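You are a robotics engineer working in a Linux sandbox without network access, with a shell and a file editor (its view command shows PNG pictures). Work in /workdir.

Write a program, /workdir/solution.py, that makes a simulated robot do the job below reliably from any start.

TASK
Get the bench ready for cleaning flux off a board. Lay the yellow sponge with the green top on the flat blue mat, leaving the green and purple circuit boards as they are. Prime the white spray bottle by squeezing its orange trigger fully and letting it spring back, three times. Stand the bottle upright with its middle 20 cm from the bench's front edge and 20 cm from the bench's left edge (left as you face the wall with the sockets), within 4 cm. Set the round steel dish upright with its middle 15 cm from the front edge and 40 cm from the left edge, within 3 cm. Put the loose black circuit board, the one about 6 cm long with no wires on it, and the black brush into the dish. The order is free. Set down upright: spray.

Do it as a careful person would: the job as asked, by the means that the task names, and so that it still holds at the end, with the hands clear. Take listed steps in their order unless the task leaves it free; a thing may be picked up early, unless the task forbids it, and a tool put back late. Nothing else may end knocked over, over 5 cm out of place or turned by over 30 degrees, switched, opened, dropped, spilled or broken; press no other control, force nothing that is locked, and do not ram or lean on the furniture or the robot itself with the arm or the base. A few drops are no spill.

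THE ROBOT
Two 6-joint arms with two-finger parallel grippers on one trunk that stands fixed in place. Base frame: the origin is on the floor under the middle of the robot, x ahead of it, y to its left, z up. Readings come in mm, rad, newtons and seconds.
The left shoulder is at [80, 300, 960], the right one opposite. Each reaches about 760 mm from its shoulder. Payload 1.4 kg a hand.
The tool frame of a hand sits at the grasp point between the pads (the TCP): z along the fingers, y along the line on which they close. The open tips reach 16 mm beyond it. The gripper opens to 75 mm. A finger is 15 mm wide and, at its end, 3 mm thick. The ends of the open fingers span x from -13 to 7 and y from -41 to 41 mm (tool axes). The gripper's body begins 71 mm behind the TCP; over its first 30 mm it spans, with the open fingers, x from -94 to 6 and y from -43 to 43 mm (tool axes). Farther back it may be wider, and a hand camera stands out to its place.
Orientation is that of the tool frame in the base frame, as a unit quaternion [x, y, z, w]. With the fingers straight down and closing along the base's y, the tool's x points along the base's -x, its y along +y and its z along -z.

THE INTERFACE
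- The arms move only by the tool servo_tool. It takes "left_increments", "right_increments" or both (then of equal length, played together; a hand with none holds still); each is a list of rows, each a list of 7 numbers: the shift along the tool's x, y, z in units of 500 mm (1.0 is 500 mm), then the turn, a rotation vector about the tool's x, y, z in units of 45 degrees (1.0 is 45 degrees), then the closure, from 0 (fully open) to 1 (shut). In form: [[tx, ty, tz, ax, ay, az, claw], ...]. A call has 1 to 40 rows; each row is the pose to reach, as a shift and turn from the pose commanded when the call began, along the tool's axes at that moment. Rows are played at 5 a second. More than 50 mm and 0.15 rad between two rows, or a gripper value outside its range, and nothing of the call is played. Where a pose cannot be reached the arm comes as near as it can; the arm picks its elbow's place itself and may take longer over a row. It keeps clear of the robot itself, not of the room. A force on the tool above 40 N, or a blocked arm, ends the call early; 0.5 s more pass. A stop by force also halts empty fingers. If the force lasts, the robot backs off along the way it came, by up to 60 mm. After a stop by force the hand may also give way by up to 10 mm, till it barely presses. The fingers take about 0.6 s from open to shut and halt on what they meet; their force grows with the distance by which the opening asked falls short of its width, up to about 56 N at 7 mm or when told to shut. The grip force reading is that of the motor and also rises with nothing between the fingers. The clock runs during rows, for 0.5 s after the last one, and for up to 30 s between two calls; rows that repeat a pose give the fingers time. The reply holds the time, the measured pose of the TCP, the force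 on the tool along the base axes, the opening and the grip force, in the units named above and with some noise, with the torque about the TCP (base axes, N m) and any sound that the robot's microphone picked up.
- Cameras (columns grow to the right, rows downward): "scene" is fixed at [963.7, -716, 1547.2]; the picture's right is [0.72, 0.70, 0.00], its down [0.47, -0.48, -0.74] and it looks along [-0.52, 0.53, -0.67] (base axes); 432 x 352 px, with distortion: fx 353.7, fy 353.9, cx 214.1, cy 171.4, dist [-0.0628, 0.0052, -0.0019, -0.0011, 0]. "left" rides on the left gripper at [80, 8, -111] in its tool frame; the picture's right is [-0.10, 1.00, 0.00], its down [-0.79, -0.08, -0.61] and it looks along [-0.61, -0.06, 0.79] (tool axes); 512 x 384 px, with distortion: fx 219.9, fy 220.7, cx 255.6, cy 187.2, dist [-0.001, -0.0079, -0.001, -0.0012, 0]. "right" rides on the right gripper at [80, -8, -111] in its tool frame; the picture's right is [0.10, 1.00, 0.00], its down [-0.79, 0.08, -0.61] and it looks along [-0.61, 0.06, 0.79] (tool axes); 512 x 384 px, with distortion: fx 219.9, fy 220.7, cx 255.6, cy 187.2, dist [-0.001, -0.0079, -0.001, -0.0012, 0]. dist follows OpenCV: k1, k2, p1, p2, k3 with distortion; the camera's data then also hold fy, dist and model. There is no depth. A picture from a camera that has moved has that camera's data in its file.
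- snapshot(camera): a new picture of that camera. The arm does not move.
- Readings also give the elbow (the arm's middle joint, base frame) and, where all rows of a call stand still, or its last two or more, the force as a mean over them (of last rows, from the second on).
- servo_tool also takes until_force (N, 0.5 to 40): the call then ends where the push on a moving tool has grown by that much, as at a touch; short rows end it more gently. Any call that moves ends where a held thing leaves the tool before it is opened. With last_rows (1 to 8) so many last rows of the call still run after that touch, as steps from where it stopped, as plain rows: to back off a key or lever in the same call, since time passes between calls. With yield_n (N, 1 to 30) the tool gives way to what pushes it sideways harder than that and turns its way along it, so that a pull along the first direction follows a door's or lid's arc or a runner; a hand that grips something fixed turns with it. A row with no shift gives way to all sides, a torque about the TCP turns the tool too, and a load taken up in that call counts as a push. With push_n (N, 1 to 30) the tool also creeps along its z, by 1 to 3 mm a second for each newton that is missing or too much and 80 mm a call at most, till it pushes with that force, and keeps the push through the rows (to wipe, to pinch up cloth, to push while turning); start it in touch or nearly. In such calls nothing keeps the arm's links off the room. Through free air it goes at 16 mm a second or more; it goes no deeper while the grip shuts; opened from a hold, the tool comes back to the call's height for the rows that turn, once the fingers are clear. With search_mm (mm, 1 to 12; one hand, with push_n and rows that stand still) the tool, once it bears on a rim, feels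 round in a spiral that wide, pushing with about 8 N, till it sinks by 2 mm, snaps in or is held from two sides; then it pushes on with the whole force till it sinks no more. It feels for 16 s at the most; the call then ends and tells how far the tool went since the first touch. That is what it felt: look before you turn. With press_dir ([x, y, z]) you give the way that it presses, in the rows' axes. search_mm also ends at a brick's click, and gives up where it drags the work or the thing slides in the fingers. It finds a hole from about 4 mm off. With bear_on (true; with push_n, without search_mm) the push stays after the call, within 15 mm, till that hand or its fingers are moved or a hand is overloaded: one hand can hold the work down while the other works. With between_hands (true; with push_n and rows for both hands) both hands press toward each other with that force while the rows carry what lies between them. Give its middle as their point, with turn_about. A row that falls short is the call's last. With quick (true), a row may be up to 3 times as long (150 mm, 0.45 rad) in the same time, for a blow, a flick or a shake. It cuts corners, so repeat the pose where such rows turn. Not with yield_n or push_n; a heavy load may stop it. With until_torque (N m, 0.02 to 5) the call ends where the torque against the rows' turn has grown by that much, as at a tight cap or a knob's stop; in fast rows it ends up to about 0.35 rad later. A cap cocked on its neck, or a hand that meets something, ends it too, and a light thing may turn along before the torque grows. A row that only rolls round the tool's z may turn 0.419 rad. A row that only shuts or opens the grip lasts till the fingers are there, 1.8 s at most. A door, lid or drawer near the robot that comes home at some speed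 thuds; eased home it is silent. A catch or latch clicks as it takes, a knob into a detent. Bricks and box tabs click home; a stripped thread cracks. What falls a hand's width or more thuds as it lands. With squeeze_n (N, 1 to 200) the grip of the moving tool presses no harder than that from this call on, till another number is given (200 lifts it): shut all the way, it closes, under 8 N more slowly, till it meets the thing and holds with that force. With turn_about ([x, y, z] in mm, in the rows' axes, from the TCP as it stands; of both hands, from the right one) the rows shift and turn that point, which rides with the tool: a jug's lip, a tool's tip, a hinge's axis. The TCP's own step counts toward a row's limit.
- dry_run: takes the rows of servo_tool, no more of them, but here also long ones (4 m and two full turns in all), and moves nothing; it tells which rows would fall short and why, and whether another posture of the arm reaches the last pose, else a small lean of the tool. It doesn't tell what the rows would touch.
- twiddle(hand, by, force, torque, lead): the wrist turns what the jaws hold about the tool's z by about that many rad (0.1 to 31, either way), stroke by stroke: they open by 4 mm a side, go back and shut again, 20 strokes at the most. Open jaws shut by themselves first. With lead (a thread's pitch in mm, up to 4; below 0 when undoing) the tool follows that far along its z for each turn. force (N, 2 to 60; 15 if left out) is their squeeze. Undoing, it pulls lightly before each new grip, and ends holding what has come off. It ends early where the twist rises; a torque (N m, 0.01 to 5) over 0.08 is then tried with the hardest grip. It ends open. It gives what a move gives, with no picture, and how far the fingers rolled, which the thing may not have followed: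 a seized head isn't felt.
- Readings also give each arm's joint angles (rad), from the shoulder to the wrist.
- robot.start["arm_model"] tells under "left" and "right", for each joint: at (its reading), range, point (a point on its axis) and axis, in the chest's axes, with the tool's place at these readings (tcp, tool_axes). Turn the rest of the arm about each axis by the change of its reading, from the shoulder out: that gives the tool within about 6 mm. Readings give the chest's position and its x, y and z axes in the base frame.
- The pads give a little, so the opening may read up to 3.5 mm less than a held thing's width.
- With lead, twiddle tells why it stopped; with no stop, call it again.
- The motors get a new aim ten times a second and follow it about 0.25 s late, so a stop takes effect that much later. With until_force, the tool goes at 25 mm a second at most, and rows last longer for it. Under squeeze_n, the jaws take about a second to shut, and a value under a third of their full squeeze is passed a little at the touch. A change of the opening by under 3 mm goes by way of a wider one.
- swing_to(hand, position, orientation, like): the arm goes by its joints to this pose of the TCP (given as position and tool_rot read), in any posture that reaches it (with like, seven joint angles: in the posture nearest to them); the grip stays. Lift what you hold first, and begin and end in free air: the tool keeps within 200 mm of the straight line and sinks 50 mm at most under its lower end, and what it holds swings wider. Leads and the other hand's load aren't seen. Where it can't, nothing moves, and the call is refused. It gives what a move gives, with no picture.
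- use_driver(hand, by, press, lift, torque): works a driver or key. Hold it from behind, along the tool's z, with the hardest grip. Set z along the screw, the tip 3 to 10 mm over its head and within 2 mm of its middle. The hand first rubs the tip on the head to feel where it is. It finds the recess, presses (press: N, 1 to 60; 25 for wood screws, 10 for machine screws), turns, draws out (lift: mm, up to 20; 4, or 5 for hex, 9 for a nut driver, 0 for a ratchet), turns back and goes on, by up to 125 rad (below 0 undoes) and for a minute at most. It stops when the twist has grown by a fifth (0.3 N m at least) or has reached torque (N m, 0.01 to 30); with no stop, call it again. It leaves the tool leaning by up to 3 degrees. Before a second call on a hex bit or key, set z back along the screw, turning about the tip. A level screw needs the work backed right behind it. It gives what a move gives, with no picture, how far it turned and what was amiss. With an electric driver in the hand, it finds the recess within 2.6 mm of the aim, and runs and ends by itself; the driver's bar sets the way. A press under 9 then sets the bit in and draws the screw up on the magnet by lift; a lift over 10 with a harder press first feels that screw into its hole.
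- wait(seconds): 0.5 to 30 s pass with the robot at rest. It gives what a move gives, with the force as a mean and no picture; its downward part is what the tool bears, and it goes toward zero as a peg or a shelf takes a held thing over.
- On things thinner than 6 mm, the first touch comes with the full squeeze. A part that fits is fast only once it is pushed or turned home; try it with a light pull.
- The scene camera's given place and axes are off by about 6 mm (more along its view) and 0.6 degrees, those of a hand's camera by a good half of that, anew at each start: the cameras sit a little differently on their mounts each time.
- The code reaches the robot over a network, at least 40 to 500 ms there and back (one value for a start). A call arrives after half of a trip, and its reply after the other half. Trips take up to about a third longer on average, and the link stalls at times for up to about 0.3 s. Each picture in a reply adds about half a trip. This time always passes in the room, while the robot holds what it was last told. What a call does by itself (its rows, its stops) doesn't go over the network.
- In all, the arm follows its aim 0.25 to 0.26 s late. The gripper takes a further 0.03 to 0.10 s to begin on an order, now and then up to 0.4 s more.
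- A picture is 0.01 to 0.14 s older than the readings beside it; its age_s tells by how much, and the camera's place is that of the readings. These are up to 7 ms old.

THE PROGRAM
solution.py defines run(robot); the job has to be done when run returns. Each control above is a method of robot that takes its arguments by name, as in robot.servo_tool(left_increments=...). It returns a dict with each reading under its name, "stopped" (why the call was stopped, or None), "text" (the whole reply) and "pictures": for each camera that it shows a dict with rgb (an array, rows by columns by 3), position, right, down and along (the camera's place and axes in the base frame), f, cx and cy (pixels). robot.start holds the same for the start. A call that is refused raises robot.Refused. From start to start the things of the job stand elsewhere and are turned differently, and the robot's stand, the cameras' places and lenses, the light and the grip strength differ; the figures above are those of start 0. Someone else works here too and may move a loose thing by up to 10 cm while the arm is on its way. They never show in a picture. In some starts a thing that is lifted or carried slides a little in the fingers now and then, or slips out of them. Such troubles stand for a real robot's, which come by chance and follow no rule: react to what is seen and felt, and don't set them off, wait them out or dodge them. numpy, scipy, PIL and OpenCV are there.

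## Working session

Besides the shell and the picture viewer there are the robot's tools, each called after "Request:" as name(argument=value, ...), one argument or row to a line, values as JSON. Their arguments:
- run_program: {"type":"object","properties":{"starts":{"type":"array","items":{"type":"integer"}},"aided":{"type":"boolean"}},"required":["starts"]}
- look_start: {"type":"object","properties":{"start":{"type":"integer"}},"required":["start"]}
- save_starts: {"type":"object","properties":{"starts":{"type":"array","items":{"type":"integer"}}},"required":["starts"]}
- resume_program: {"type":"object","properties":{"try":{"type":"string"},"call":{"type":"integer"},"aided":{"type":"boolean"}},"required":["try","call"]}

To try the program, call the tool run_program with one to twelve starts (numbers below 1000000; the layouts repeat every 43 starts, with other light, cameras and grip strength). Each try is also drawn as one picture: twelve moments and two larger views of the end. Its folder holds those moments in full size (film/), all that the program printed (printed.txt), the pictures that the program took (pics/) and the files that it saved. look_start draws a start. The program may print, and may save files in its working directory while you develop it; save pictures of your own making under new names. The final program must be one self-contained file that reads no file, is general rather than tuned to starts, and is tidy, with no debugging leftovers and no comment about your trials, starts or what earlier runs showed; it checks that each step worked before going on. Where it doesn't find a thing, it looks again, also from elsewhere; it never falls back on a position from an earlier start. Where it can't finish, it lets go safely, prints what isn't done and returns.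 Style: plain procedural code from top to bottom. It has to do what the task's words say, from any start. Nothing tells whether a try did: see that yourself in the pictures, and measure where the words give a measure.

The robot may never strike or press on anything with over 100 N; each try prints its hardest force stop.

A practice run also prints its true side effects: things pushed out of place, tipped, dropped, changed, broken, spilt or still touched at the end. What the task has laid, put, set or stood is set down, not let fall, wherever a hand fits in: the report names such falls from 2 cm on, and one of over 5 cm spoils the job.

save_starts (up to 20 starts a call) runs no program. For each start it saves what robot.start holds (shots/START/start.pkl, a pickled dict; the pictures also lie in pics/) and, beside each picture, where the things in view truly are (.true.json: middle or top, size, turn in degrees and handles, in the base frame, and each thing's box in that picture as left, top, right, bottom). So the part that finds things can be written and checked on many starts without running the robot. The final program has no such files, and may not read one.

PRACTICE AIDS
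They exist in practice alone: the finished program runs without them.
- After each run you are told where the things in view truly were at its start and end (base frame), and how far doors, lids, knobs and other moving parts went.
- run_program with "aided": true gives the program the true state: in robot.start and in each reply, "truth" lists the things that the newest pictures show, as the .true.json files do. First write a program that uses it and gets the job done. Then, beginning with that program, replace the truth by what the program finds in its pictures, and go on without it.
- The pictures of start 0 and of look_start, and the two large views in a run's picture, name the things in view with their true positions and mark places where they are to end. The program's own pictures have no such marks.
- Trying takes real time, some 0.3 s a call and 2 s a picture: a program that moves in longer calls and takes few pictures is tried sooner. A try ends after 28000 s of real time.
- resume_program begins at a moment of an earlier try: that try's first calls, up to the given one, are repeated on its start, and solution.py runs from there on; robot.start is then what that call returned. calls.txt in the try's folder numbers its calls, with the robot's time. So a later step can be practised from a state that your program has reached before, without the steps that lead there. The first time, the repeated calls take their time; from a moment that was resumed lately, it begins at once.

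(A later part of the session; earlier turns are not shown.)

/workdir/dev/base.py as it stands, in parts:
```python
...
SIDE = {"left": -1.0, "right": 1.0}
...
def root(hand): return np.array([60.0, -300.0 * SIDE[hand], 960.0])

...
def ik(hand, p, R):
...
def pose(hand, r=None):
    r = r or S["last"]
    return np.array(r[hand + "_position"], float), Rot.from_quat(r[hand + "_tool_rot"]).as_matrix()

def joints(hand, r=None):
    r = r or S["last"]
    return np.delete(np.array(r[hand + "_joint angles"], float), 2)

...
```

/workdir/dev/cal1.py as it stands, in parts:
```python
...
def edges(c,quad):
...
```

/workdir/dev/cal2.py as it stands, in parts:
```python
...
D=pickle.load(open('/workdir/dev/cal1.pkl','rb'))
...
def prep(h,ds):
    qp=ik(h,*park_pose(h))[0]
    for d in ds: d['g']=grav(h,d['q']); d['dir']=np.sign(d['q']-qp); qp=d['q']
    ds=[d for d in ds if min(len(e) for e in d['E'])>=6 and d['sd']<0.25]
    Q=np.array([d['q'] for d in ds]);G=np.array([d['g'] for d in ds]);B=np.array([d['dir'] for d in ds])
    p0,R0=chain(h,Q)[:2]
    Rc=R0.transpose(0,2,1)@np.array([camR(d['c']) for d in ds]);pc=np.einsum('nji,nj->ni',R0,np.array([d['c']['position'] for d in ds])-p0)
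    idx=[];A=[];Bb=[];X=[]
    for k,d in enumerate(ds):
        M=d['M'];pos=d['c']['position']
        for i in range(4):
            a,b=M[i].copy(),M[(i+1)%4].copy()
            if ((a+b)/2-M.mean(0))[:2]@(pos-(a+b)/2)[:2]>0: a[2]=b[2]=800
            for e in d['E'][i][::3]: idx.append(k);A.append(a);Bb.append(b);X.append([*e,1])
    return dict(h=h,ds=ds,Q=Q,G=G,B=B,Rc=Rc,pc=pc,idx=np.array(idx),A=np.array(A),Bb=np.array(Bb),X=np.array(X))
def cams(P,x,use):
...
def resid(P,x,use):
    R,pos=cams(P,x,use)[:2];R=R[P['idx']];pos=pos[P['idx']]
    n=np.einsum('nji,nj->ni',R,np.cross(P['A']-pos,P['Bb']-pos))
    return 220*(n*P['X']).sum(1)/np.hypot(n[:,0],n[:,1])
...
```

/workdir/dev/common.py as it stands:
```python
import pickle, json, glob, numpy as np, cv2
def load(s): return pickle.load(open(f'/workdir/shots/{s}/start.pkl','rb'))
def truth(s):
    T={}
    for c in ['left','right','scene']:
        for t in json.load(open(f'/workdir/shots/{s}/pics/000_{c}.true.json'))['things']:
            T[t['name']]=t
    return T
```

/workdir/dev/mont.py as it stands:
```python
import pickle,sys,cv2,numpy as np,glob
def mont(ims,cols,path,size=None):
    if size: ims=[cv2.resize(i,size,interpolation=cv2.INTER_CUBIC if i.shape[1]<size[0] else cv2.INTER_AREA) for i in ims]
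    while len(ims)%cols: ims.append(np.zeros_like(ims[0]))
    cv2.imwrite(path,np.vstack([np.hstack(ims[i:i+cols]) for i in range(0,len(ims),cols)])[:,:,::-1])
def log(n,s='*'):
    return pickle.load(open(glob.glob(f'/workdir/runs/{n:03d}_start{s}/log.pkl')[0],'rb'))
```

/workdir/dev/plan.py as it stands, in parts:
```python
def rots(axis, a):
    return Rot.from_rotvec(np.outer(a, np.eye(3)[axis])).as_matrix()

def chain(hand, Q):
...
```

View /workdir/dev/a.png

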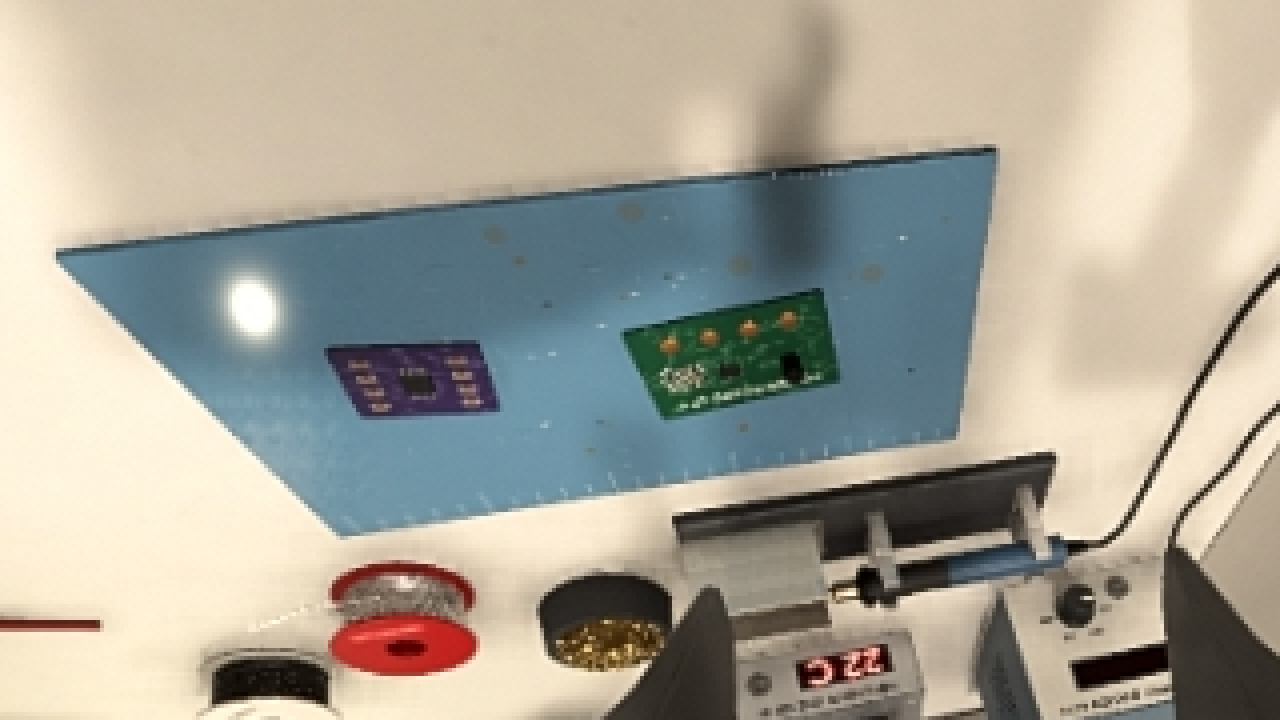

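```bash
cd /workdir/dev; cat > cal4.py <<'E'
from cal2 import *
sets=[]
for (s,h),ds in D.items():
    P=prep(h,ds)
    o=least_squares(lambda x: np.r_[resid(P,np.r_[x,np.zeros(30)],''),x*1.0],np.zeros(12),method='lm')
    x=np.r_[o.x,np.zeros(30)]
    R,pos,p,Rt=cams(P,x,'');r0=resid(P,x,'')
    def rr(R,pos):
        R=R[P['idx']];pos=pos[P['idx']]
        n=np.einsum('nji,nj->ni',R,np.cross(P['A']-pos,P['Bb']-pos));return 220*(n*P['X']).sum(1)/np.hypot(n[:,0],n[:,1])
    J=np.stack([(rr(Rot.from_rotvec(e*1e-5).as_matrix()@R,pos)-r0)/1e-5 for e in np.eye(3)]+[(rr(R,pos+e*1e-3)-r0)/1e-3 for e in np.eye(3)],1)
    Q=P['Q']+x[:6]*0.01;sg=SIDE[h];n=len(Q)
    p,Rt,j2,j3,j4,w,L=chain(h,Q);A=rots(2,sg*Q[:,0]);I=np.tile(np.eye(3),(n,1,1));b=np.tile(root(h),(n,1))
    F={'base':(b,I),'l1':(j2,A),'l2':(j3,A@rots(1,Q[:,1])),'l3':(j4,A@rots(1,Q[:,1]+Q[:,2])),'l4':(w,L),'l5':(w,L@rots(0,-sg*(Q[:,4]-np.pi/2))),'l6':(w,Rt)}
    def col(o,a,rot=True):
        t=np.c_[a,np.cross(a,pos-o)]*0.01 if rot else np.c_[0*a,a]
        return (J*t[P['idx']]).sum(1)
    ax=[(b,I[:,:,2]*sg),(j2,A[:,:,1]),(j3,A[:,:,1]),(j4,A[:,:,1]),(w,-sg*L[:,:,0]),(w,sg*Rt[:,:,2])]
    C={};base=[col(*a) for a in ax]+[col(pos,R[:,:,k]) for k in range(3)]+[col(pos,Rt[:,:,k],False) for k in range(3)]
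    for nm,(o_,Rf) in F.items():
        for k in range(3):
            m=sg if k!=1 else 1
            C[f'{nm}.r{"xyz"[k]}']=col(o_,Rf[:,:,k])*m;C[f'{nm}.t{"xyz"[k]}']=col(o_,Rf[:,:,k],False)*(sg if k==1 else 1)
    G=P['G'].copy();G[:,5]=(np.cross(Rt[:,:,0],[0,0,1])*ax[5][1]).sum(1)*0.1
    for j in range(6):
        for nm,v in dict(sin=np.sin(Q[:,j]),cos=np.cos(Q[:,j]),sin2=np.sin(2*Q[:,j]),cos2=np.cos(2*Q[:,j]),g=G[:,j],sg=np.tanh(G[:,j]/0.03),dir=P['B'][:,j],lag=(P['Q']-np.array([ik(h,*d['cmd'])[0] for d in P['ds']]))[:,j]*100).items():
            C[f'J{j+1}.{nm}']=col(*ax[j])*v[P['idx']]
    M=np.cross(w+Rt[:,:,2]*65-j4,[0,0,-1])/100
    for k in range(3): C[f'twist{k}']=col(j4,F['l3'][1][:,:,k])*((M*F['l3'][1][:,:,k]).sum(1))[P['idx']]
    sets.append((r0,np.array(base).T,C,o.x))
def fit(own,shared):
    N=sum(len(s[0]) for s in sets);k=12+len(own);X=np.zeros((N,k*len(sets)+len(shared)));y=np.concatenate([s[0] for s in sets]);i=0
    for a,(r0,B,C,_) in enumerate(sets):
        X[i:i+len(r0),a*k:a*k+k]=np.c_[B,np.array([C[n] for n in own]).reshape(len(own),len(r0)).T]
        for m,n in enumerate(shared): X[i:i+len(r0),k*len(sets)+m]=C[n]
        i+=len(r0)
    x0=np.r_[np.concatenate([np.r_[s[3],np.zeros(len(own))] for s in sets]),np.zeros(len(shared))]
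    lam=0.05
    c=np.linalg.solve(X.T@X+lam*np.eye(X.shape[1]),-X.T@y-lam*x0);return (y+X@c).std(),(c+x0)[:k*len(sets)].reshape(len(sets),k),c[k*len(sets):]
own=[];shared=[];cur=fit(own,shared)[0];print(cur)
for it in range(14):
    sc=[]
    for n in sets[0][2]:
        if n not in own:
            sc.append(((np.log(cur)-np.log(fit(own+[n],shared)[0]))/3,n,'own'))
            if n not in shared: sc.append((np.log(cur)-np.log(fit(own,shared+[n])[0]),n,'sh'))
    sc.sort(reverse=True);(own if sc[0][2]=='own' else shared).append(sc[0][1]);cur,a,b=fit(own,shared)
    print('%.3f'%cur,[(round(float(v),3),n,t) for v,n,t in sc[:4]])
print(own);print(a);print(dict(zip(shared,np.round(b,2).tolist())))
E
time timeout 550 python3 cal4.py
```

```text
0.9514951062313217
0.579 [(0.165, 'base.tx', 'own'), (0.105, 'l1.tx', 'own'), (0.103, 'J3.cos', 'own'), (0.1, 'J3.sin2', 'own')]
0.518 [(0.112, 'base.ry', 'sh'), (0.11, 'J1.dir', 'sh'), (0.056, 'base.ry', 'own'), (0.048, 'J1.lag', 'sh')]
0.469 [(0.098, 'J1.dir', 'sh'), (0.054, 'J1.lag', 'sh'), (0.05, 'J2.lag', 'sh'), (0.048, 'J2.dir', 'sh')]
0.438 [(0.069, 'J2.dir', 'sh'), (0.067, 'J5.sg', 'sh'), (0.067, 'J2.lag', 'sh'), (0.041, 'base.tz', 'sh')]
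0.409 [(0.069, 'J5.sg', 'sh'), (0.032, 'base.tz', 'sh'), (0.032, 'l1.tz', 'sh'), (0.031, 'J5.sin2', 'sh')]
0.396 [(0.03, 'twist1', 'sh'), (0.03, 'J4.g', 'sh'), (0.022, 'base.rx', 'own'), (0.02, 'base.ry', 'own')]
0.371 [(0.022, 'base.rx', 'own'), (0.022, 'J5.dir', 'sh'), (0.022, 'base.ry', 'own'), (0.021, 'J5.lag', 'sh')]
0.360 [(0.029, 'J5.dir', 'sh'), (0.028, 'J5.lag', 'sh'), (0.022, 'J5.g', 'sh'), (0.018, 'J2.lag', 'sh')]
0.352 [(0.022, 'J2.lag', 'sh'), (0.02, 'J1.lag', 'sh'), (0.018, 'J2.lag', 'own'), (0.018, 'J5.g', 'sh')]
0.345 [(0.021, 'J5.g', 'sh'), (0.019, 'J1.lag', 'sh'), (0.017, 'base.ty', 'own'), (0.014, 'J5.g', 'own')]
0.338 [(0.02, 'J1.lag', 'sh'), (0.016, 'base.ty', 'own'), (0.014, 'J3.lag', 'sh'), (0.013, 'J1.lag', 'own')]
0.330 [(0.022, 'J5.lag', 'sh'), (0.018, 'base.ty', 'own'), (0.016, 'J3.lag', 'sh'), (0.014, 'J5.lag', 'own')]
0.312 [(0.019, 'base.ty', 'own'), (0.019, 'J3.lag', 'sh'), (0.012, 'J2.dir', 'own'), (0.012, 'J3.lag', 'own')]
0.306 [(0.019, 'J3.lag', 'sh'), (0.013, 'J3.lag', 'own'), (0.013, 'base.ry', 'own'), (0.013, 'J2.dir', 'own')]
['base.tx', 'base.rx', 'base.ty']
[[ -1.03   2.01   0.49   0.52  -0.22  -8.54  -0.23  -2.22   1.23  -0.82   5.9    0.74  -3.53  -0.18   7.4 ]
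 [  1.82   3.12  -1.34  -1.95   4.94  -0.82  -0.99   1.08  -1.96   4.25   0.83  -1.92  -7.9    0.42  -1.15]
 [  0.31   2.89  -0.3    6.38   4.46   2.21  -0.12   1.49  -1.37   3.04  -1.69  -0.47  11.93   0.81   5.29]
 [  1.41   2.75   0.02   2.9    4.22   2.28  -0.47   1.04  -0.71   3.57   0.62  -3.92   6.02   0.74  -1.04]
 [  0.88   1.58   0.41   2.2    3.37   3.6   -1.51   1.08  -1.44   1.37  -0.8    1.12   3.18  -0.64  -0.35]
 [ -0.09   2.89  -0.39   1.95  -0.85   0.84   0.05  -0.48   0.38  -2.88   1.11   0.82   2.82   0.18  -3.34]
 [  0.08   1.9    0.29   3.15   1.95  -3.8   -0.91   0.47   0.03  -1.61   4.43   0.57   3.26  -1.11   4.49]
 [  1.43   2.7   -1.15  -4.19   3.02  -1.85  -0.92  -0.03  -0.09   2.63  -1.21  -3.44 -12.44   0.2   -1.33]]
{'base.ry': -2.05, 'J1.dir': -0.14, 'J2.dir': 0.0, 'J5.sg': -0.17, 'twist1': 0.6, 'J5.dir': 0.01, 'J2.lag': 0.07, 'J5.g': -0.79, 'J1.lag': 0.18, 'J5.lag': 0.17, 'J3.lag': 0.02}
real	0m29.875s
user	0m20.792s
sys	0m6.609s
```

```bash
cd /workdir/dev; cat > t.py <<'E'
from cal2 import *
for (s,h),ds in list(D.items()):
    P=prep(h,ds)
    lag=(P['Q']-np.array([ik(h,*d['cmd'])[0] for d in P['ds']]))*1000
    print(s,h,'lag*dir',(lag*P['B']).mean(0),(lag*P['B']).std(0),'mean',lag.mean(0))
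print(np.c_[lag,P['B']][:10])
ims=[]
for s in [5,14]:
  L=log(5,s)
  for h in SIDE:
    st=np.array([e[2]['pictures'][h]['rgb'].mean(2) for e in L if e[1]==h][:7])
    m=np.sort(st,0)[-2].astype(np.uint8)
    ims.append(cv2.cvtColor(cv2.resize(m[130:384,56:456],None,fx=2,fy=2),cv2.COLOR_GRAY2RGB))
mont(ims,2,'a.png')
E
python3 t.py
```

```text
5 left lag*dir [ -2.71 -10.27 -12.95  -5.54  -6.66  -5.28] [2.12 4.31 6.78 7.38 3.18 2.73] mean [ 1.43 -3.76  6.6  -1.85  1.52  0.62]
5 right lag*dir [ -1.53 -13.96 -10.43  -6.9   -7.44  -5.63] [ 2.78  6.76 10.63  8.56  3.2   2.6 ] mean [ 0.68  0.11  5.73 -6.15  1.88  1.11]
14 left lag*dir [ -1.78 -12.54 -10.72  -7.11  -6.01  -5.78] [ 4.68  8.95 15.89 10.81  4.04  4.86] mean [-1.24  0.8   0.33  1.6   0.24 -1.94]
14 right lag*dir [ -1.75 -10.85  -8.78  -9.21  -5.42  -5.13] [4.16 5.01 9.86 7.72 4.26 3.29] mean [-1.88 -1.6   1.59  2.59 -1.29 -0.62]
26 left lag*dir [-2.3  -9.16 -9.93 -5.49 -6.44 -6.1 ] [1.86 6.35 7.29 6.52 2.94 2.77] mean [ 1.45 -2.69  3.99 -1.74  0.77 -0.  ]
26 right lag*dir [ -2.23 -10.93  -6.79  -9.05  -5.5   -4.18] [2.23 4.71 7.18 5.67 2.59 2.89] mean [-1.39  1.73 -0.56  0.61 -2.35  0.77]
3 left lag*dir [-1.56 -7.68 -4.54 -5.71 -6.7  -5.94] [ 3.8  10.35 13.63  8.72  4.73  2.58] mean [ 0.55  0.29 -2.51  2.02 -0.02 -0.01]
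3 right lag*dir [ -2.12 -11.82  -8.54  -6.87  -6.24  -6.04] [ 3.53  5.96 11.56  7.81  4.78  3.47] mean [-0.59  0.11 -1.51  1.17 -1.99 -1.55]
[[  0.78 -13.45   6.37  -1.34   6.5    5.12   1.     1.     1.    -1.    -1.    -1.  ]
 [ -3.34 -16.53  20.3  -17.32 -10.92  -9.54   1.     1.    -1.     1.     1.     1.  ]
 [  0.79  11.51 -12.02  14.64   4.25   1.39  -1.    -1.     1.    -1.    -1.    -1.  ]
 [ -0.9    9.1   -5.31   4.31  -2.47   4.39   1.    -1.     1.    -1.     1.    -1.  ]
 [  3.12 -10.88   5.48  -2.67   9.2   -0.07  -1.     1.    -1.     1.    -1.    -1.  ]
 [ -1.07   2.99 -25.09   5.55 -10.34 -10.86   1.    -1.    -1.     1.     1.     1.  ]
 [  2.77  17.57 -13.69  11.63  11.38   8.92  -1.    -1.     1.    -1.    -1.    -1.  ]
 [  4.83   9.25 -11.18  17.53  -0.55   6.09  -1.    -1.     1.    -1.     1.    -1.  ]
 [ -2.26  10.52  -1.98  -1.35  -8.3   -5.95   1.    -1.     1.    -1.     1.     1.  ]
 [ -6.89   6.5   -7.05   0.19 -11.1    4.7    1.    -1.     1.    -1.     1.    -1.  ]]
```

View /workdir/dev/a.png

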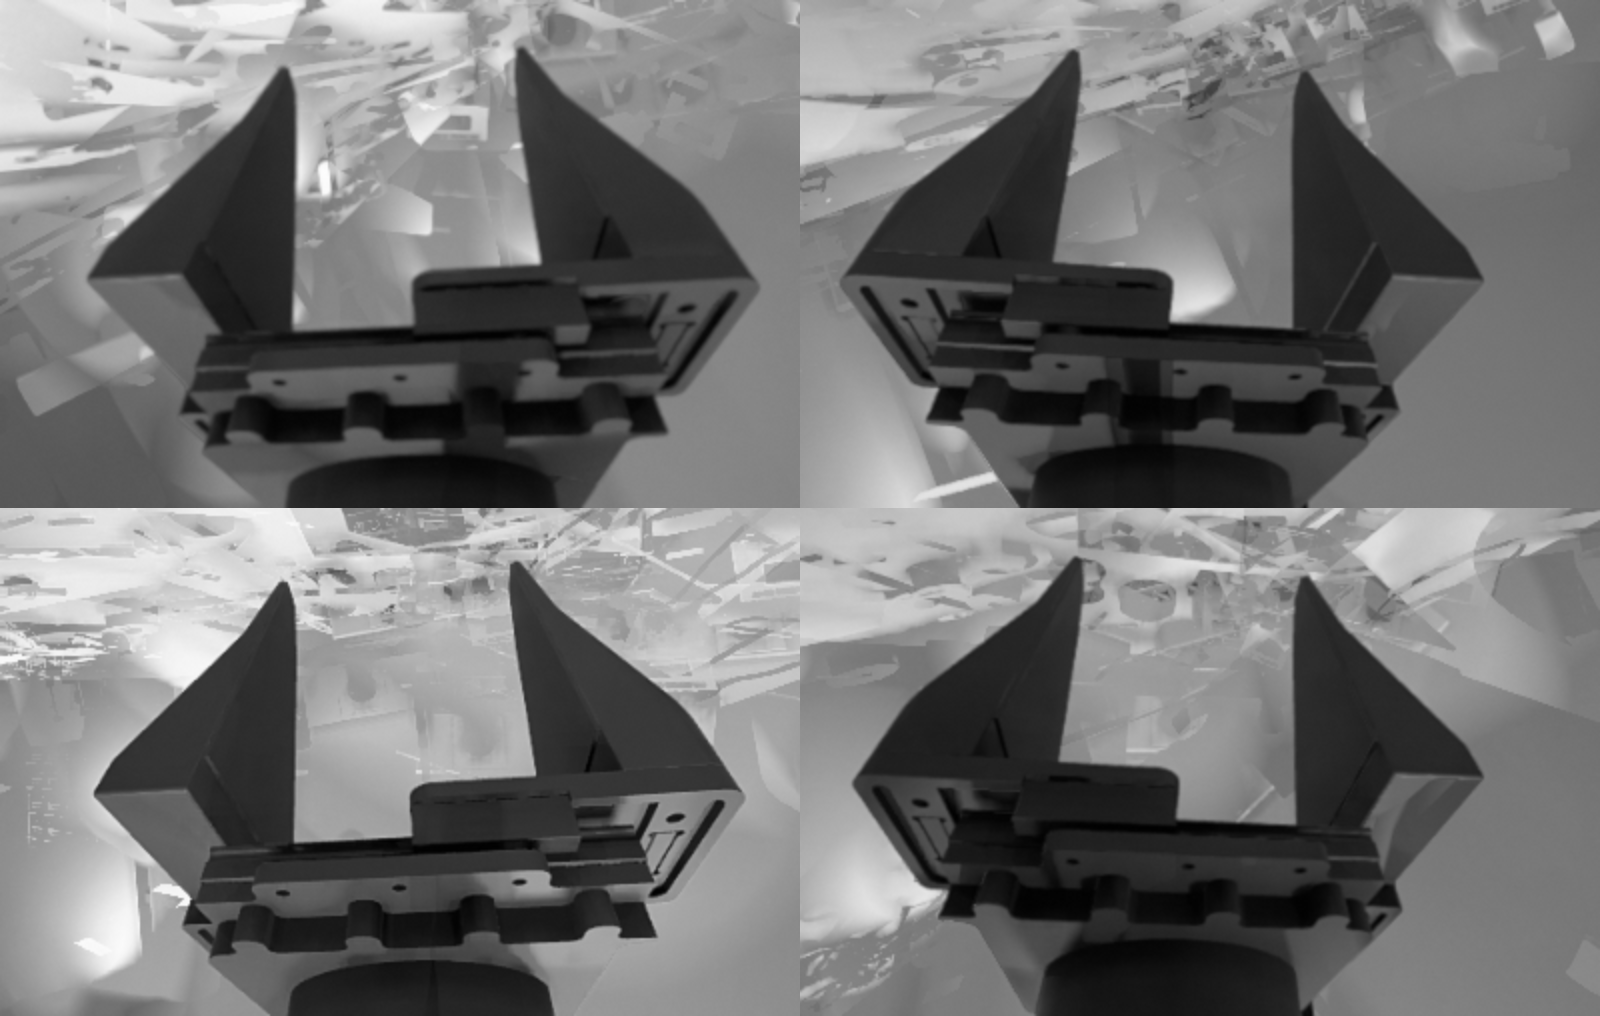

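```bash
mkdir -p /workdir/src; cd /workdir/src; cat > 10_kin.py <<'E'
# ---------------------------------------------------------------- the arms

SIDE = {"left": -1.0, "right": 1.0}
Q_LOW = np.array([-2.583, -1.536, 0.035, -1.536, 0.035, -2.059])
Q_HIGH = np.array([3.019, 2.059, 3.054, 1.536, 3.107, 2.059])
UPPER_ARM, FOREARM, FOREARM_BEND = 264.0, np.hypot(245.0, 60.0), np.arctan2(60.0, 245.0)
WRIST = 74.0
TOOL = np.array([44.0, 0.0, 166.3])
DOWN = np.diag([-1.0, 1.0, -1.0])
UP = np.array([0.0, 0.0, 1.0])
OPEN = 75.0

# What sets an arm apart from its readings: joint zeros, shift and tilt of its foot, turn and shift of its camera.
ARM_MEAN = np.array([0, 0.022, 0, 0.01, 0, 0, 0, 0, 0, 0, -0.02, 0, 0, 0, 0, 0, 0, 0])
ARM_SPREAD = np.array([0.012, 0.015, 0.015, 0.035, 0.035, 0.04, 8, 6, 4, 0.007, 0.007, 0.007] + [0.005] * 3 + [2.5] * 3)


def turn(axis, angle):
    """Rotation matrix (or a stack of them) about the base's x, y or z."""
    c, s = np.cos(angle), np.sin(angle)
    i, j = (axis + 1) % 3, (axis + 2) % 3
    R = np.zeros(np.shape(angle) + (3, 3))
    R[..., axis, axis], R[..., i, i], R[..., j, j], R[..., i, j], R[..., j, i] = 1, c, c, -s, s
    return R


def spin(vector):
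    return Rotation.from_rotvec(vector).as_matrix()


def heading(angle):
    return np.array([np.cos(angle), np.sin(angle), 0.0])


def wrap(angle, period=2 * np.pi):
    return (angle + period / 2) % period - period / 2


def aim(azimuth, tilt, roll=0.0):
    """Tool axes with the fingers leaning from straight down toward the azimuth."""
    return turn(2, azimuth) @ turn(1, -tilt) @ DOWN @ turn(2, roll)


def foot(hand):
    return np.array([60.0, -300.0 * SIDE[hand], 960.0])


def chain(hand, q):
    """TCP, tool axes and points along the arm, for one set of joint angles or for many."""
    q, s = np.asarray(q), SIDE[hand]
    plane = turn(2, s * q[..., 0])
    lower = q[..., 1] + q[..., 2]
    elbow = foot(hand) + 20.0 * plane[..., 0] + UPPER_ARM * (plane @ turn(1, q[..., 1]))[..., 2]
    knuckle = elbow + FOREARM * (plane @ turn(1, lower - FOREARM_BEND))[..., 2]
    link = plane @ turn(1, lower + q[..., 3] - np.pi)
    wrist = knuckle - WRIST * link[..., 2]
    R = link @ turn(0, -s * (q[..., 4] - np.pi / 2)) @ turn(2, -s * q[..., 5]) @ DOWN
    points = [wrist, wrist + 48 * link[..., 0], (wrist + knuckle) / 2] + [knuckle + (elbow - knuckle) * k / 5 for k in range(6)]
    return wrist + R @ TOOL, R, np.stack(points, -2)


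def sag(q):
    """How far the wrist gives under the weight of the hand."""
    bend = np.zeros(np.shape(q))
    bend[..., 3] = -0.01 * np.sin(q[..., 1] + q[..., 2] + q[..., 3] - np.pi)
    return bend


def true_chain(hand, q, arm=None):
    """As chain, with the arm's measured errors put in."""
    arm = S["arm"][hand] if arm is None else arm
    p, R, points = chain(hand, np.asarray(q) + arm[:6] + sag(np.asarray(q)))
    tilt, origin = spin(arm[9:12]), foot(hand)
    return (p - origin) @ tilt.T + origin + arm[6:9], tilt @ R, (points - origin) @ tilt.T + origin + arm[6:9]


def solve(hand, p, R):
    """Joint readings that put the real hand at a pose, and how much room the arm has left there (mm; below 0: none)."""
    arm, s = S["arm"][hand], SIDE[hand]
    tilt = spin(arm[9:12])
    R = tilt.T @ R
    w = tilt.T @ (p - foot(hand) - arm[6:9]) - R @ TOOL
    azimuth = np.arctan2(w[1], w[0])
    M = turn(2, -azimuth) @ R @ DOWN
    pitch = np.arctan2(M[0, 2], M[2, 2])
    r, z = np.hypot(w[0], w[1]) - 20.0 + WRIST * np.sin(pitch), w[2] + WRIST * np.cos(pitch)
    span = np.hypot(r, z)
    bend = np.arccos(np.clip((span ** 2 - UPPER_ARM ** 2 - FOREARM ** 2) / (2 * UPPER_ARM * FOREARM), -1, 1))
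    shoulder = np.arctan2(r, z) - np.arctan2(FOREARM * np.sin(bend), UPPER_ARM + FOREARM * np.cos(bend))
    elbow = bend + FOREARM_BEND
    q = np.array([s * azimuth, shoulder, elbow, pitch + np.pi - shoulder - elbow,
                  np.pi / 2 + s * np.arcsin(np.clip(M[1, 2], -1, 1)), -s * np.arctan2(M[1, 0], M[1, 1])])
    q = q - arm[:6] - sag(q)
    return q, min(UPPER_ARM + FOREARM - span, 150 * min((q - Q_LOW).min(), (Q_HIGH - q).min()))


E
cat > 00_head.py <<'E'
"""Gets the bench ready for cleaning flux off a board. Lengths are in mm and angles in rad, in the base frame."""
import cv2
import numpy as np
from scipy.ndimage import map_coordinates
from scipy.optimize import least_squares
from scipy.spatial.transform import Rotation

BENCH = 800.0
MAT_SIZE, MAT_TOP = np.array([260.0, 140.0]), BENCH + 4

S = {}  # the robot, its last reply, what it was last told and all that has been measured


E
cat > 30_pic.py <<'E'
# ---------------------------------------------------------------- pictures


def camera_axes(picture):
    u, _, v = np.linalg.svd(np.array([picture["right"], picture["down"], picture["along"]], float).T)
    return u @ v


def make_view(name, picture, reply):
    """A picture with its lens and its camera's given place; a hand's camera is placed in the tool frame."""
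    view = {"name": name, "rgb": picture["rgb"].astype(np.float32), "dist": np.array(picture.get("dist", np.zeros(5)), float),
            "K": np.array([[picture["f"], 0, picture["cx"]], [0, picture.get("fy", picture["f"]), picture["cy"]], [0, 0, 1]])}
    place, axes = np.array(picture["position"], float), camera_axes(picture)
    if name in SIDE:
        view["q"] = np.delete(np.array(reply[name + "_joint angles"], float), 2)
        R = Rotation.from_quat(reply[name + "_tool_rot"]).as_matrix()
        place, axes = R.T @ (place - reply[name + "_position"]), R.T @ axes
    view["given"] = place, axes
    view["place"], view["axes"] = camera_pose(view)
    return view


def camera_pose(view, error=None):
    place, axes = view["given"]
    if view["name"] == "scene":
        error = S["scene"] if error is None else error
        return place + axes @ error[3:], axes @ spin(error[:3])
    error = S["arm"][view["name"]] if error is None else error
    p, R, _ = true_chain(view["name"], view["q"], error)
    return p + R @ (place + error[15:18]), R @ axes @ spin(error[12:15])


def project(view, points):
    """Pixels of points in space; what lies behind the camera comes out far outside the picture."""
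    X = (np.asarray(points, float) - view["place"]) @ view["axes"]
    depth = np.maximum(X[..., 2], 1e-3)
    x, y = X[..., 0] / depth, X[..., 1] / depth
    k1, k2, p1, p2, k3 = view["dist"]
    r2 = np.minimum(x * x + y * y, 2.5)
    gain = 1 + k1 * r2 + k2 * r2 ** 2 + k3 * r2 ** 3
    tame = x * x + y * y < 2.5
    u = x * gain + tame * (2 * p1 * x * y + p2 * (r2 + 2 * x * x))
    v = y * gain + tame * (p1 * (r2 + 2 * y * y) + 2 * p2 * x * y)
    K = view["K"]
    return np.clip(np.stack([K[0, 0] * u + K[0, 2], K[1, 1] * v + K[1, 2]], -1), -9999, 9999)


def rays(view, pixels):
    """Lines of sight of pixels, in the camera's axes, with depth 1."""
    flat = cv2.undistortPoints(np.asarray(pixels, float).reshape(-1, 1, 2), view["K"], view["dist"]).reshape(-1, 2)
    return np.c_[flat, np.ones(len(flat))]


def on_level(view, pixels, z):
    d = rays(view, pixels) @ view["axes"].T
    return view["place"] + d * ((z - view["place"][2]) / np.minimum(d[:, 2], -1e-3))[:, None]


def sample(image, pixels):
    at = [pixels[..., 1], pixels[..., 0]]
    if image.ndim == 2:
        return map_coordinates(image, at, order=1, mode="nearest")
    return np.stack([map_coordinates(image[..., k], at, order=1, mode="nearest") for k in range(3)], -1)


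def in_sight(view, pixels):
    """Which pixels lie in the picture and not behind the camera's own hand."""
    rows, columns = view["rgb"].shape[:2]
    u, v = np.round(pixels[..., 0]).astype(int), np.round(pixels[..., 1]).astype(int)
    inside = (u >= 1) & (u < columns - 1) & (v >= 1) & (v < rows - 1)
    if view["name"] in S["own hand"]:
        inside &= ~S["own hand"][view["name"]][np.clip(v, 0, rows - 1), np.clip(u, 0, columns - 1)]
    return inside


def top_view(view, z, low, high, step):
    """The picture laid on a level plane: colours, which of them are seen, and each one's place. Rows run along x."""
    x, y = np.meshgrid(np.arange(low[0], high[0], step), np.arange(low[1], high[1], step), indexing="ij")
    places = np.stack([x, y, np.full(x.shape, z)], -1)
    pixels = project(view, places)
    return sample(view["rgb"], pixels), in_sight(view, pixels), places


def blobs(mask, least):
    """The connected parts of a mask, the largest first."""
    count, labels, stats, _ = cv2.connectedComponentsWithStats(mask.astype(np.uint8))
    order = 1 + np.argsort(-stats[1:, 4])
    return [labels == k for k in order if stats[k, 4] >= least]


def opened(mask, size):
    return cv2.morphologyEx(mask.astype(np.uint8), cv2.MORPH_OPEN, np.ones((size, size), np.uint8)) > 0


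def closed(mask, size):
    return cv2.morphologyEx(mask.astype(np.uint8), cv2.MORPH_CLOSE, np.ones((size, size), np.uint8)) > 0


def grown(mask, size):
    return cv2.dilate(mask.astype(np.uint8), np.ones((size, size), np.uint8)) > 0


def box_of(points):
    """Middle and direction (x, y, yaw) of the smallest rectangle round points, and its length and width."""
    (x, y), (a, b), angle = cv2.minAreaRect(np.ascontiguousarray(points[:, :2], np.float32))
    yaw = np.radians(angle) + (np.pi / 2 if b > a else 0)
    return np.array([x, y, wrap(yaw, np.pi)]), max(a, b), min(a, b)


def corners(pose, size, z):
    signs = np.array([[1, 1], [-1, 1], [-1, -1], [1, -1]])
    return np.c_[pose[:2] + (signs * size / 2) @ turn(2, pose[2])[:2, :2].T, np.full(4, z)]


def edge_points(view, image, a, b, inner, reach, count=12):
    """Pixels near the line from a to b where the image brightens most sharply on the way out from the inner point."""
    line = np.linspace(a, b, count + 2)[1:-1]
    along = (b - a) / np.linalg.norm(b - a)
    outward = np.cross(along, UP) * np.sign(np.cross(along, UP) @ (a - inner))
    middle = project(view, line)
    tangent = project(view, line + along) - middle
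    normal = tangent[:, ::-1] * [1, -1] / (np.linalg.norm(tangent, axis=1)[:, None] + 1e-9)
    normal *= np.sign((normal * (project(view, line + outward) - middle)).sum(1))[:, None]
    steps = np.arange(-reach - 1.5, reach + 1.6, 0.25)
    across = middle[:, None] + steps[:, None] * normal[:, None]
    slope = 4 * np.gradient(sample(image, across), axis=1)
    found = []
    for k in np.flatnonzero(in_sight(view, across).all(1)):
        j = slope[k].argmax()
        if 6 <= j < len(steps) - 6 and slope[k, j] > 6:
            weight = np.maximum(slope[k, j - 5:j + 6] - 0.4 * slope[k, j], 0)
            found.append(weight @ across[k, j - 5:j + 6] / weight.sum())
    return np.reshape(found, (-1, 2))


def hue_of(rgb):
    """Hue (degrees), saturation and brightness."""
    hsv = cv2.cvtColor(np.ascontiguousarray(rgb, np.float32), cv2.COLOR_RGB2HSV)
    return hsv[..., 0], hsv[..., 1], hsv[..., 2]


def mat_blue(rgb):
    hue, saturation, value = hue_of(rgb)
    return (hue > 180) & (hue < 228) & (saturation > 0.16) & (value > 45)


E
cat > 40_bench.py <<'E'
# ---------------------------------------------------------------- the bench, the mat and the arms' errors


def find_mat(view):
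    """The mat's middle and direction, or None."""
    rgb, seen, places = top_view(view, MAT_TOP, (250, -600), (1000, 600), 2.0)
    for blob in blobs(opened(mat_blue(rgb) & seen, 5), 3000):
        pose, length, width = box_of(places[blob])
        if abs(length - MAT_SIZE[0]) < 25 and abs(width - MAT_SIZE[1]) < 25:
            return pose
    return None


def find_bench(view, mat):
    """The bench's front left corner and the direction of its left edge, or None."""
    gray = np.log(view["rgb"].mean(2) + 10)

    def strength(starts, along, outward, length):
        line = starts[:, None] + np.linspace(0, length, 90)[:, None] * along
        shade = [sample(gray, project(view, line + k * outward)) for k in (-7, 0, 7)]
        sharp = np.abs(shade[0] + shade[2] - 2 * shade[1]) + 0.5 * np.abs(shade[0] - shade[2])
        seen = in_sight(view, project(view, line))
        return (np.minimum(sharp * (shade[0] > shade[1]), 0.35) * seen).sum(1) / np.maximum(seen.sum(1), 45)

    best = (0, None, None)
    for yaw in np.radians(np.arange(-12, 12.1, 0.5)):
        back = heading(yaw)
        starts = np.r_[mat[:2], BENCH] + 150 * heading(yaw + np.pi / 2) - np.arange(100, mat[0] - 200, 2.0)[:, None] * back
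        score = strength(starts, heading(yaw - np.pi / 2), -back, 750)
        if score.max() > best[0]:
            best = (score.max(), starts[score.argmax()], yaw)
    if best[0] < 0.1:
        return None
    _, point, yaw = best
    left = heading(yaw + np.pi / 2)
    starts = point + np.arange(0, 500, 2.0)[:, None] * left
    side = np.max([strength(starts, heading(yaw + lean), left, 420) for lean in (-0.015, 0, 0.015)], 0)
    score = side * np.minimum(strength(starts, -left, -heading(yaw), 120), 0.15)
    return np.r_[starts[score.argmax(), :2], yaw] if side[score.argmax()] > 0.08 else None


def on_bench(from_front, from_left, bench=None):
    bench = S["bench"] if bench is None else bench
    return np.r_[bench[:2], BENCH] + from_front * heading(bench[2]) + from_left * heading(bench[2] - np.pi / 2)


def guide_lines(mat, bench, eye):
    """The mat's four edges as they stand out against the bench from the eye, and the bench's front and left edge."""
    a = corners(mat, MAT_SIZE, MAT_TOP)
    lines = np.stack([a, np.roll(a, -1, 0)], 1)
    middles = lines.mean(1)
    lines[((middles - a.mean(0)) * (eye - middles))[:, :2].sum(1) > 0, :, 2] = BENCH + 1
    ends = [on_bench(0, 1000, bench), on_bench(0, 0, bench), on_bench(450, 0, bench)]
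    return np.concatenate([lines, [ends[:2], ends[1:]]])


def trace_guides(view, reach):
    """For each guide line, the lines of sight to points on it."""
    smooth = cv2.GaussianBlur(view["rgb"], (0, 0), 0.6)
    lines = guide_lines(S["mat"], S["bench"], view["place"])
    inner = np.r_[S["mat"][:2], BENCH]
    found = [edge_points(view, smooth[..., 0], a, b, inner, reach) for a, b in lines[:4]]
    found += [edge_points(view, -smooth.mean(2), a, b, inner, reach, 24) for a, b in lines[4:]]
    return [rays(view, pixels) if len(pixels) >= 3 else np.zeros((0, 3)) for pixels in found]


def find_own_hand(views):
    """What stays dark in all pictures of a hand's camera is the hand. Gives that mask and the two fingertips."""
    bright = np.sort([view["rgb"].mean(2) for view in views], 0)[-2:].mean(0)
    rows, columns = bright.shape
    band = bright[int(0.36 * rows):int(0.55 * rows), int(0.3 * columns):int(0.7 * columns)]
    level = 0.55 * np.percentile(band, 8) + 0.45 * np.percentile(band, 60)
    mask = np.zeros(bright.shape, bool)
    place, axes = views[0]["given"]
    own = dict(views[0], place=place, axes=axes)
    for outline in HAND_OUTLINE:
        mask |= cv2.fillPoly(np.zeros(bright.shape, np.uint8), [np.round(project(own, outline)).astype(np.int32)], 1) > 0
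    tips = []
    for u, v in np.round(project(own, FINGERTIPS)).astype(int):
        patch = cv2.resize(bright[v - 12:v + 12, u - 12:u + 12], None, fx=4, fy=4, interpolation=cv2.INTER_LINEAR)
        dark = blobs(patch < level, 100)
        if not dark:
            tips.append([u, v])
            continue
        row, column = np.nonzero(dark[0])
        tips.append([u - 12.375 + column[row < row.min() + 8].mean() / 4, v - 12.5 + row.min() / 4])
    return grown(mask, 13), rays(own, tips)


def adjust(views, tips, misfit):
    """Finds the errors of arms and cameras and the places of mat and bench that fit all views best."""
    start = np.concatenate([S["arm"]["left"], S["arm"]["right"], S["scene"], S["mat"], S["bench"]])
    mean = np.concatenate([ARM_MEAN, ARM_MEAN, np.zeros(6), S["mat"], S["bench"]])
    spread = np.concatenate([ARM_SPREAD, ARM_SPREAD, [0.007] * 3 + [3, 3, 6], [30, 30, 0.1] * 2])
    part = {"left": slice(0, 18), "right": slice(18, 36), "scene": slice(36, 42)}
    known = {}

    def residuals(scaled):
        x = mean + scaled * spread
        out = []
        for k, view in enumerate(views):
            error = x[part[view["name"]]]
            key = (k, error.tobytes(), x[42:].tobytes())
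            if key not in known:
                off = misfit(view, *camera_pose(view, error), x[42:45], x[45:48])
                known[key] = off / (1 + off ** 2) ** 0.3
            out.append(known[key])
        for hand, (sight, (place, axes)) in tips.items():
            error = x[part[hand]]
            X = (FINGERTIPS - place - error[15:18]) @ axes @ spin(error[12:15])
            out.append(500 * (X / X[:, 2:] - sight)[:, :2].ravel())
        return np.concatenate(out + [scaled])

    x = mean + spread * least_squares(residuals, (start - mean) / spread, ftol=1e-4, max_nfev=20).x
    S["arm"], S["scene"], S["mat"], S["bench"] = {"left": x[:18], "right": x[18:36]}, x[36:42], x[42:45], x[45:48]
    for view in views:
        view["place"], view["axes"] = camera_pose(view)


def guide_misfit(view, place, axes, mat, bench):
    """How far (pixels) the traced points lie from their guide lines."""
    lines = guide_lines(mat, bench, view["place"])
    normals = np.cross(lines[:, 0] - place, lines[:, 1] - place) @ axes
    normals *= view["K"][0, 0] / np.hypot(normals[:, 0], normals[:, 1])[:, None]
    return np.concatenate([sights @ normal for sights, normal in zip(view["guides"], normals)])


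def patch_misfit(view, place, axes, mat, bench):
    """How far (in steps of 4 pixels) the outline of the blue patch lies from that of the mat."""
    X = (corners(mat, MAT_SIZE, MAT_TOP) - place) @ axes
    ways = turn(2, np.arange(4) * np.pi / 4)[:, :2, 0].T
    wanted, found = X[:, :2] / X[:, 2:] @ ways, view["patch"][:, :2] @ ways
    return np.r_[wanted.max(0) - found.max(0), wanted.min(0) - found.min(0)] * view["K"][0, 0] / 4


def calibrate(scene, views):
    """Fits the arms' and cameras' errors to views of the mat and the bench's edges. Gives each hand's misfit (pixels)."""
    tips = {}
    for hand in SIDE:
        own = [view for view in views if view["name"] == hand]
        S["own hand"][hand], sight = find_own_hand(own)
        tips[hand] = sight, own[0]["given"]
    usable = []
    for view in [scene] + views:
        outline = np.round(project(view, corners(S["mat"], MAT_SIZE, MAT_TOP))).astype(np.int32)
        near = cv2.fillPoly(np.zeros(view["rgb"].shape[:2], np.uint8), [outline], 1) > 0
        parts = [blob for blob in blobs(opened(mat_blue(view["rgb"]), 3), near.sum() / 3) if (blob & near).any()]
        if parts:
            view["patch"] = rays(view, np.argwhere(parts[0])[:, ::-1])
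            usable.append(view)
    adjust(usable, tips, patch_misfit)
    for reach in (8, 4, 2.5):
        for view in [scene] + views:
            view["place"], view["axes"] = camera_pose(view)
            view["guides"] = trace_guides(view, min(reach, 4) if view is scene else reach)
        adjust([scene] + views, tips, guide_misfit)
    misfit = {}
    for hand in SIDE:
        off = np.concatenate([guide_misfit(v, v["place"], v["axes"], S["mat"], S["bench"]) for v in views if v["name"] == hand])
        misfit[hand] = np.median(np.abs(off)) if len(off) > 100 else np.inf
    return misfit


E
cat >> 10_kin.py <<'E'
E
python3 - <<'E'
s=open('/workdir/src/10_kin.py').read()
s=s.replace('''OPEN = 75.0
''','''OPEN = 75.0
FINGERTIPS = np.array([[1.0, -39.0, 16.0], [1.0, 39.0, 16.0]])
HAND_OUTLINE = [np.array([[1, 37 * s, 16], [1, 41 * s, 16], [8, 60 * s, -55], [8, 63 * s, -74], [-45, 60 * s, -85], [-60, 35 * s, -71]], float)
                for s in (-1, 1)] + [np.array([[8, -60, -68], [8, 60, -68], [-30, 50, -140], [-30, -50, -140]], float)]
''')
open('/workdir/src/10_kin.py','w').write(s)
E
cd ../dev; cat > lib.py <<'E'
import os; os.environ['OMP_NUM_THREADS']='1'; os.environ['OPENBLAS_NUM_THREADS']='1'
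import glob,sys,time,pickle,json
sys.path.insert(0,'/workdir/dev')
from common import load,truth
from mont import mont,log
for f in sorted(glob.glob('/workdir/src/[0-9]*.py')): exec(compile(open(f).read(),f,'exec'))
np.set_printoptions(precision=2,suppress=True,linewidth=200)
def reset():
    S.clear(); S.update({'arm':{h:ARM_MEAN.copy() for h in SIDE},'scene':np.zeros(6),'own hand':{}})
def tbench(s):
    B=truth(s).get('bench left corner',{'top':[500,70]})['top'];return np.array([B[0]-170,B[1]+230,0])
def tpose(t): return np.array([*t['centre'][:2],np.radians(t['yaw'])])
def dots(im,uv,k=1,col=(255,0,0)):
    for p in np.reshape(uv,(-1,2)):
        cv2.circle(im,(int(round((p[0]+.5)*k-.5)),int(round((p[1]+.5)*k-.5))),1,col,-1)
def img(v,k=1): return cv2.resize(np.clip(v['rgb'],0,255).astype(np.uint8),None,fx=k,fy=k,interpolation=cv2.INTER_CUBIC)
E
cat > t.py <<'E'
from lib import *
for s in range(30):
    reset();d=load(s);v=make_view('scene',d['pictures']['scene'],d)
    m=find_mat(v);b=find_bench(v,m) if m is not None else None
    tm=tpose(truth(s)['blue heat-proof board'])
    print(s,None if m is None else np.r_[(m-tm)[:2],np.degrees(wrap(m[2]-tm[2],np.pi))],None if b is None else (b-tbench(s))*[1,1,57],make_view('left',d['pictures']['left'],d)['given'][0])
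E
python3 t.py
```

```text
0 [-1. 11.  0.] [-7.71 14.91  0.99] [  80.3     7.72 -110.87]
1 [-5. -9.  0.] [ -4.78 -12.     0.5 ] [  80.08    7.76 -110.42]
2 [-2.  5.  0.] [-9.87 11.93  0.5 ] [  80.48    8.14 -110.88]
3 [ 0. 11.  0.] [-9.88 19.92  0.5 ] [  80.42    8.34 -110.86]
4 [10. -6.  0.] [15.82 -1.03 -0.5 ] [  80.35    8.17 -110.66]
5 [-4.  2.  0.] [-7. 56.  0.] [  80.45    7.63 -110.99]
6 [-1.33 -4.87  0.72] [-3.12 -5.88  0.5 ] [  80.21    7.58 -110.67]
7 [2. 9. 0.] [-8.74 14.84  0.99] [  80.65    8.47 -110.76]
8 [ 7. 12.  0.] [ 1.15 16.95  0.5 ] [  80.03    7.66 -110.77]
9 [-15.34  13.39   0.55] [ -24.51 -151.83    1.49] [  80.47    7.49 -110.55]
10 [-2.  2.  0.] [-4.18  7.04 -0.5 ] [  80.67    7.98 -110.67]
11 [ -7. -17.   0.] [ -19.16 -159.21    0.99] [  80.21    7.77 -110.95]
12 [ -0. -17.   0.] [  0.2 -18.    0.5] [  80.26    7.81 -110.89]
13 [  5. -13.   0.] [ -2. -11.   0.] [  79.83    7.98 -110.78]
14 [-5. -2.  0.] [-14.81  -1.08   0.5 ] [  80.24    7.72 -110.76]
15 [ 3. -1.  0.] [  -5.45 -156.08    0.5 ] [  80.33    8.25 -110.62]
16 [ 0.78 -1.72  0.32] [ 3.78 81.28  0.  ] [  80.42    7.94 -110.9 ]
17 [-8. 16.  0.] [-19.99  36.9    0.5 ] [  80.25    7.97 -110.84]
18 [-1.19  7.42 -0.73] [-4.19  7.42  0.  ] [  79.96    8.15 -110.84]
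19 [ 6.41 -8.95 -0.54] [ 1.41 -8.95  0.  ] [  80.49    8.05 -110.75]
20 [4. 2. 0.] [2.19 2.99 0.5 ] [  80.02    8.33 -110.79]
21 [ -9. -12.   0.] [-6.87 -4.98  0.5 ] [  80.6     7.59 -110.71]
22 [-10.  11.   0.] [-18.15  24.78   0.99] [  80.2     8.24 -110.82]
23 [-1. -7.  0.] [-11.57 -11.16   0.99] [  80.86    7.55 -110.62]
24 [-3. -4.  0.] [-5.25 46.98  0.5 ] [  80.34    7.92 -110.75]
25 [-1.7   5.   -0.55] [-0.7  7.   0. ] [  80.18    7.74 -110.47]
26 [ 7.42 19.94 -0.73] [ 7.34 36.97 -0.5 ] [  80.85    7.37 -110.42]
27 [ 7.38 -0.21 -0.56] [4.38 7.79 0.  ] [  80.67    7.72 -110.56]
28 [ 5. 10.  0.] [-5.64  9.84  0.99] [  79.93    8.3  -110.6 ]
29 [ -3. -13.   0.] [-10.74 -20.07   0.5 ] [  80.31    7.7  -110.43]
```

```bash
cd /workdir/dev; cat > t.py <<'E'
from lib import *
out=[]
for s in [5,9,11,15,16,24,26,17]:
    reset();d=load(s);v=make_view('scene',d['pictures']['scene'],d)
    m=find_mat(v);b=find_bench(v,m)
    rgb,seen,pl=top_view(v,800,(200,-200),(1000,750),2.0)
    im=(rgb*seen[...,None]).astype(np.uint8).copy()
    for l in guide_lines(m,b,v['place'])[4:]:
        dots(im,((np.linspace(*l,20)[:,:2]-(200,-200))/2)[:,::-1])
    out.append(im)
mont(out,4,'a.png')
E
python3 t.py
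```

```text
(no output)
```

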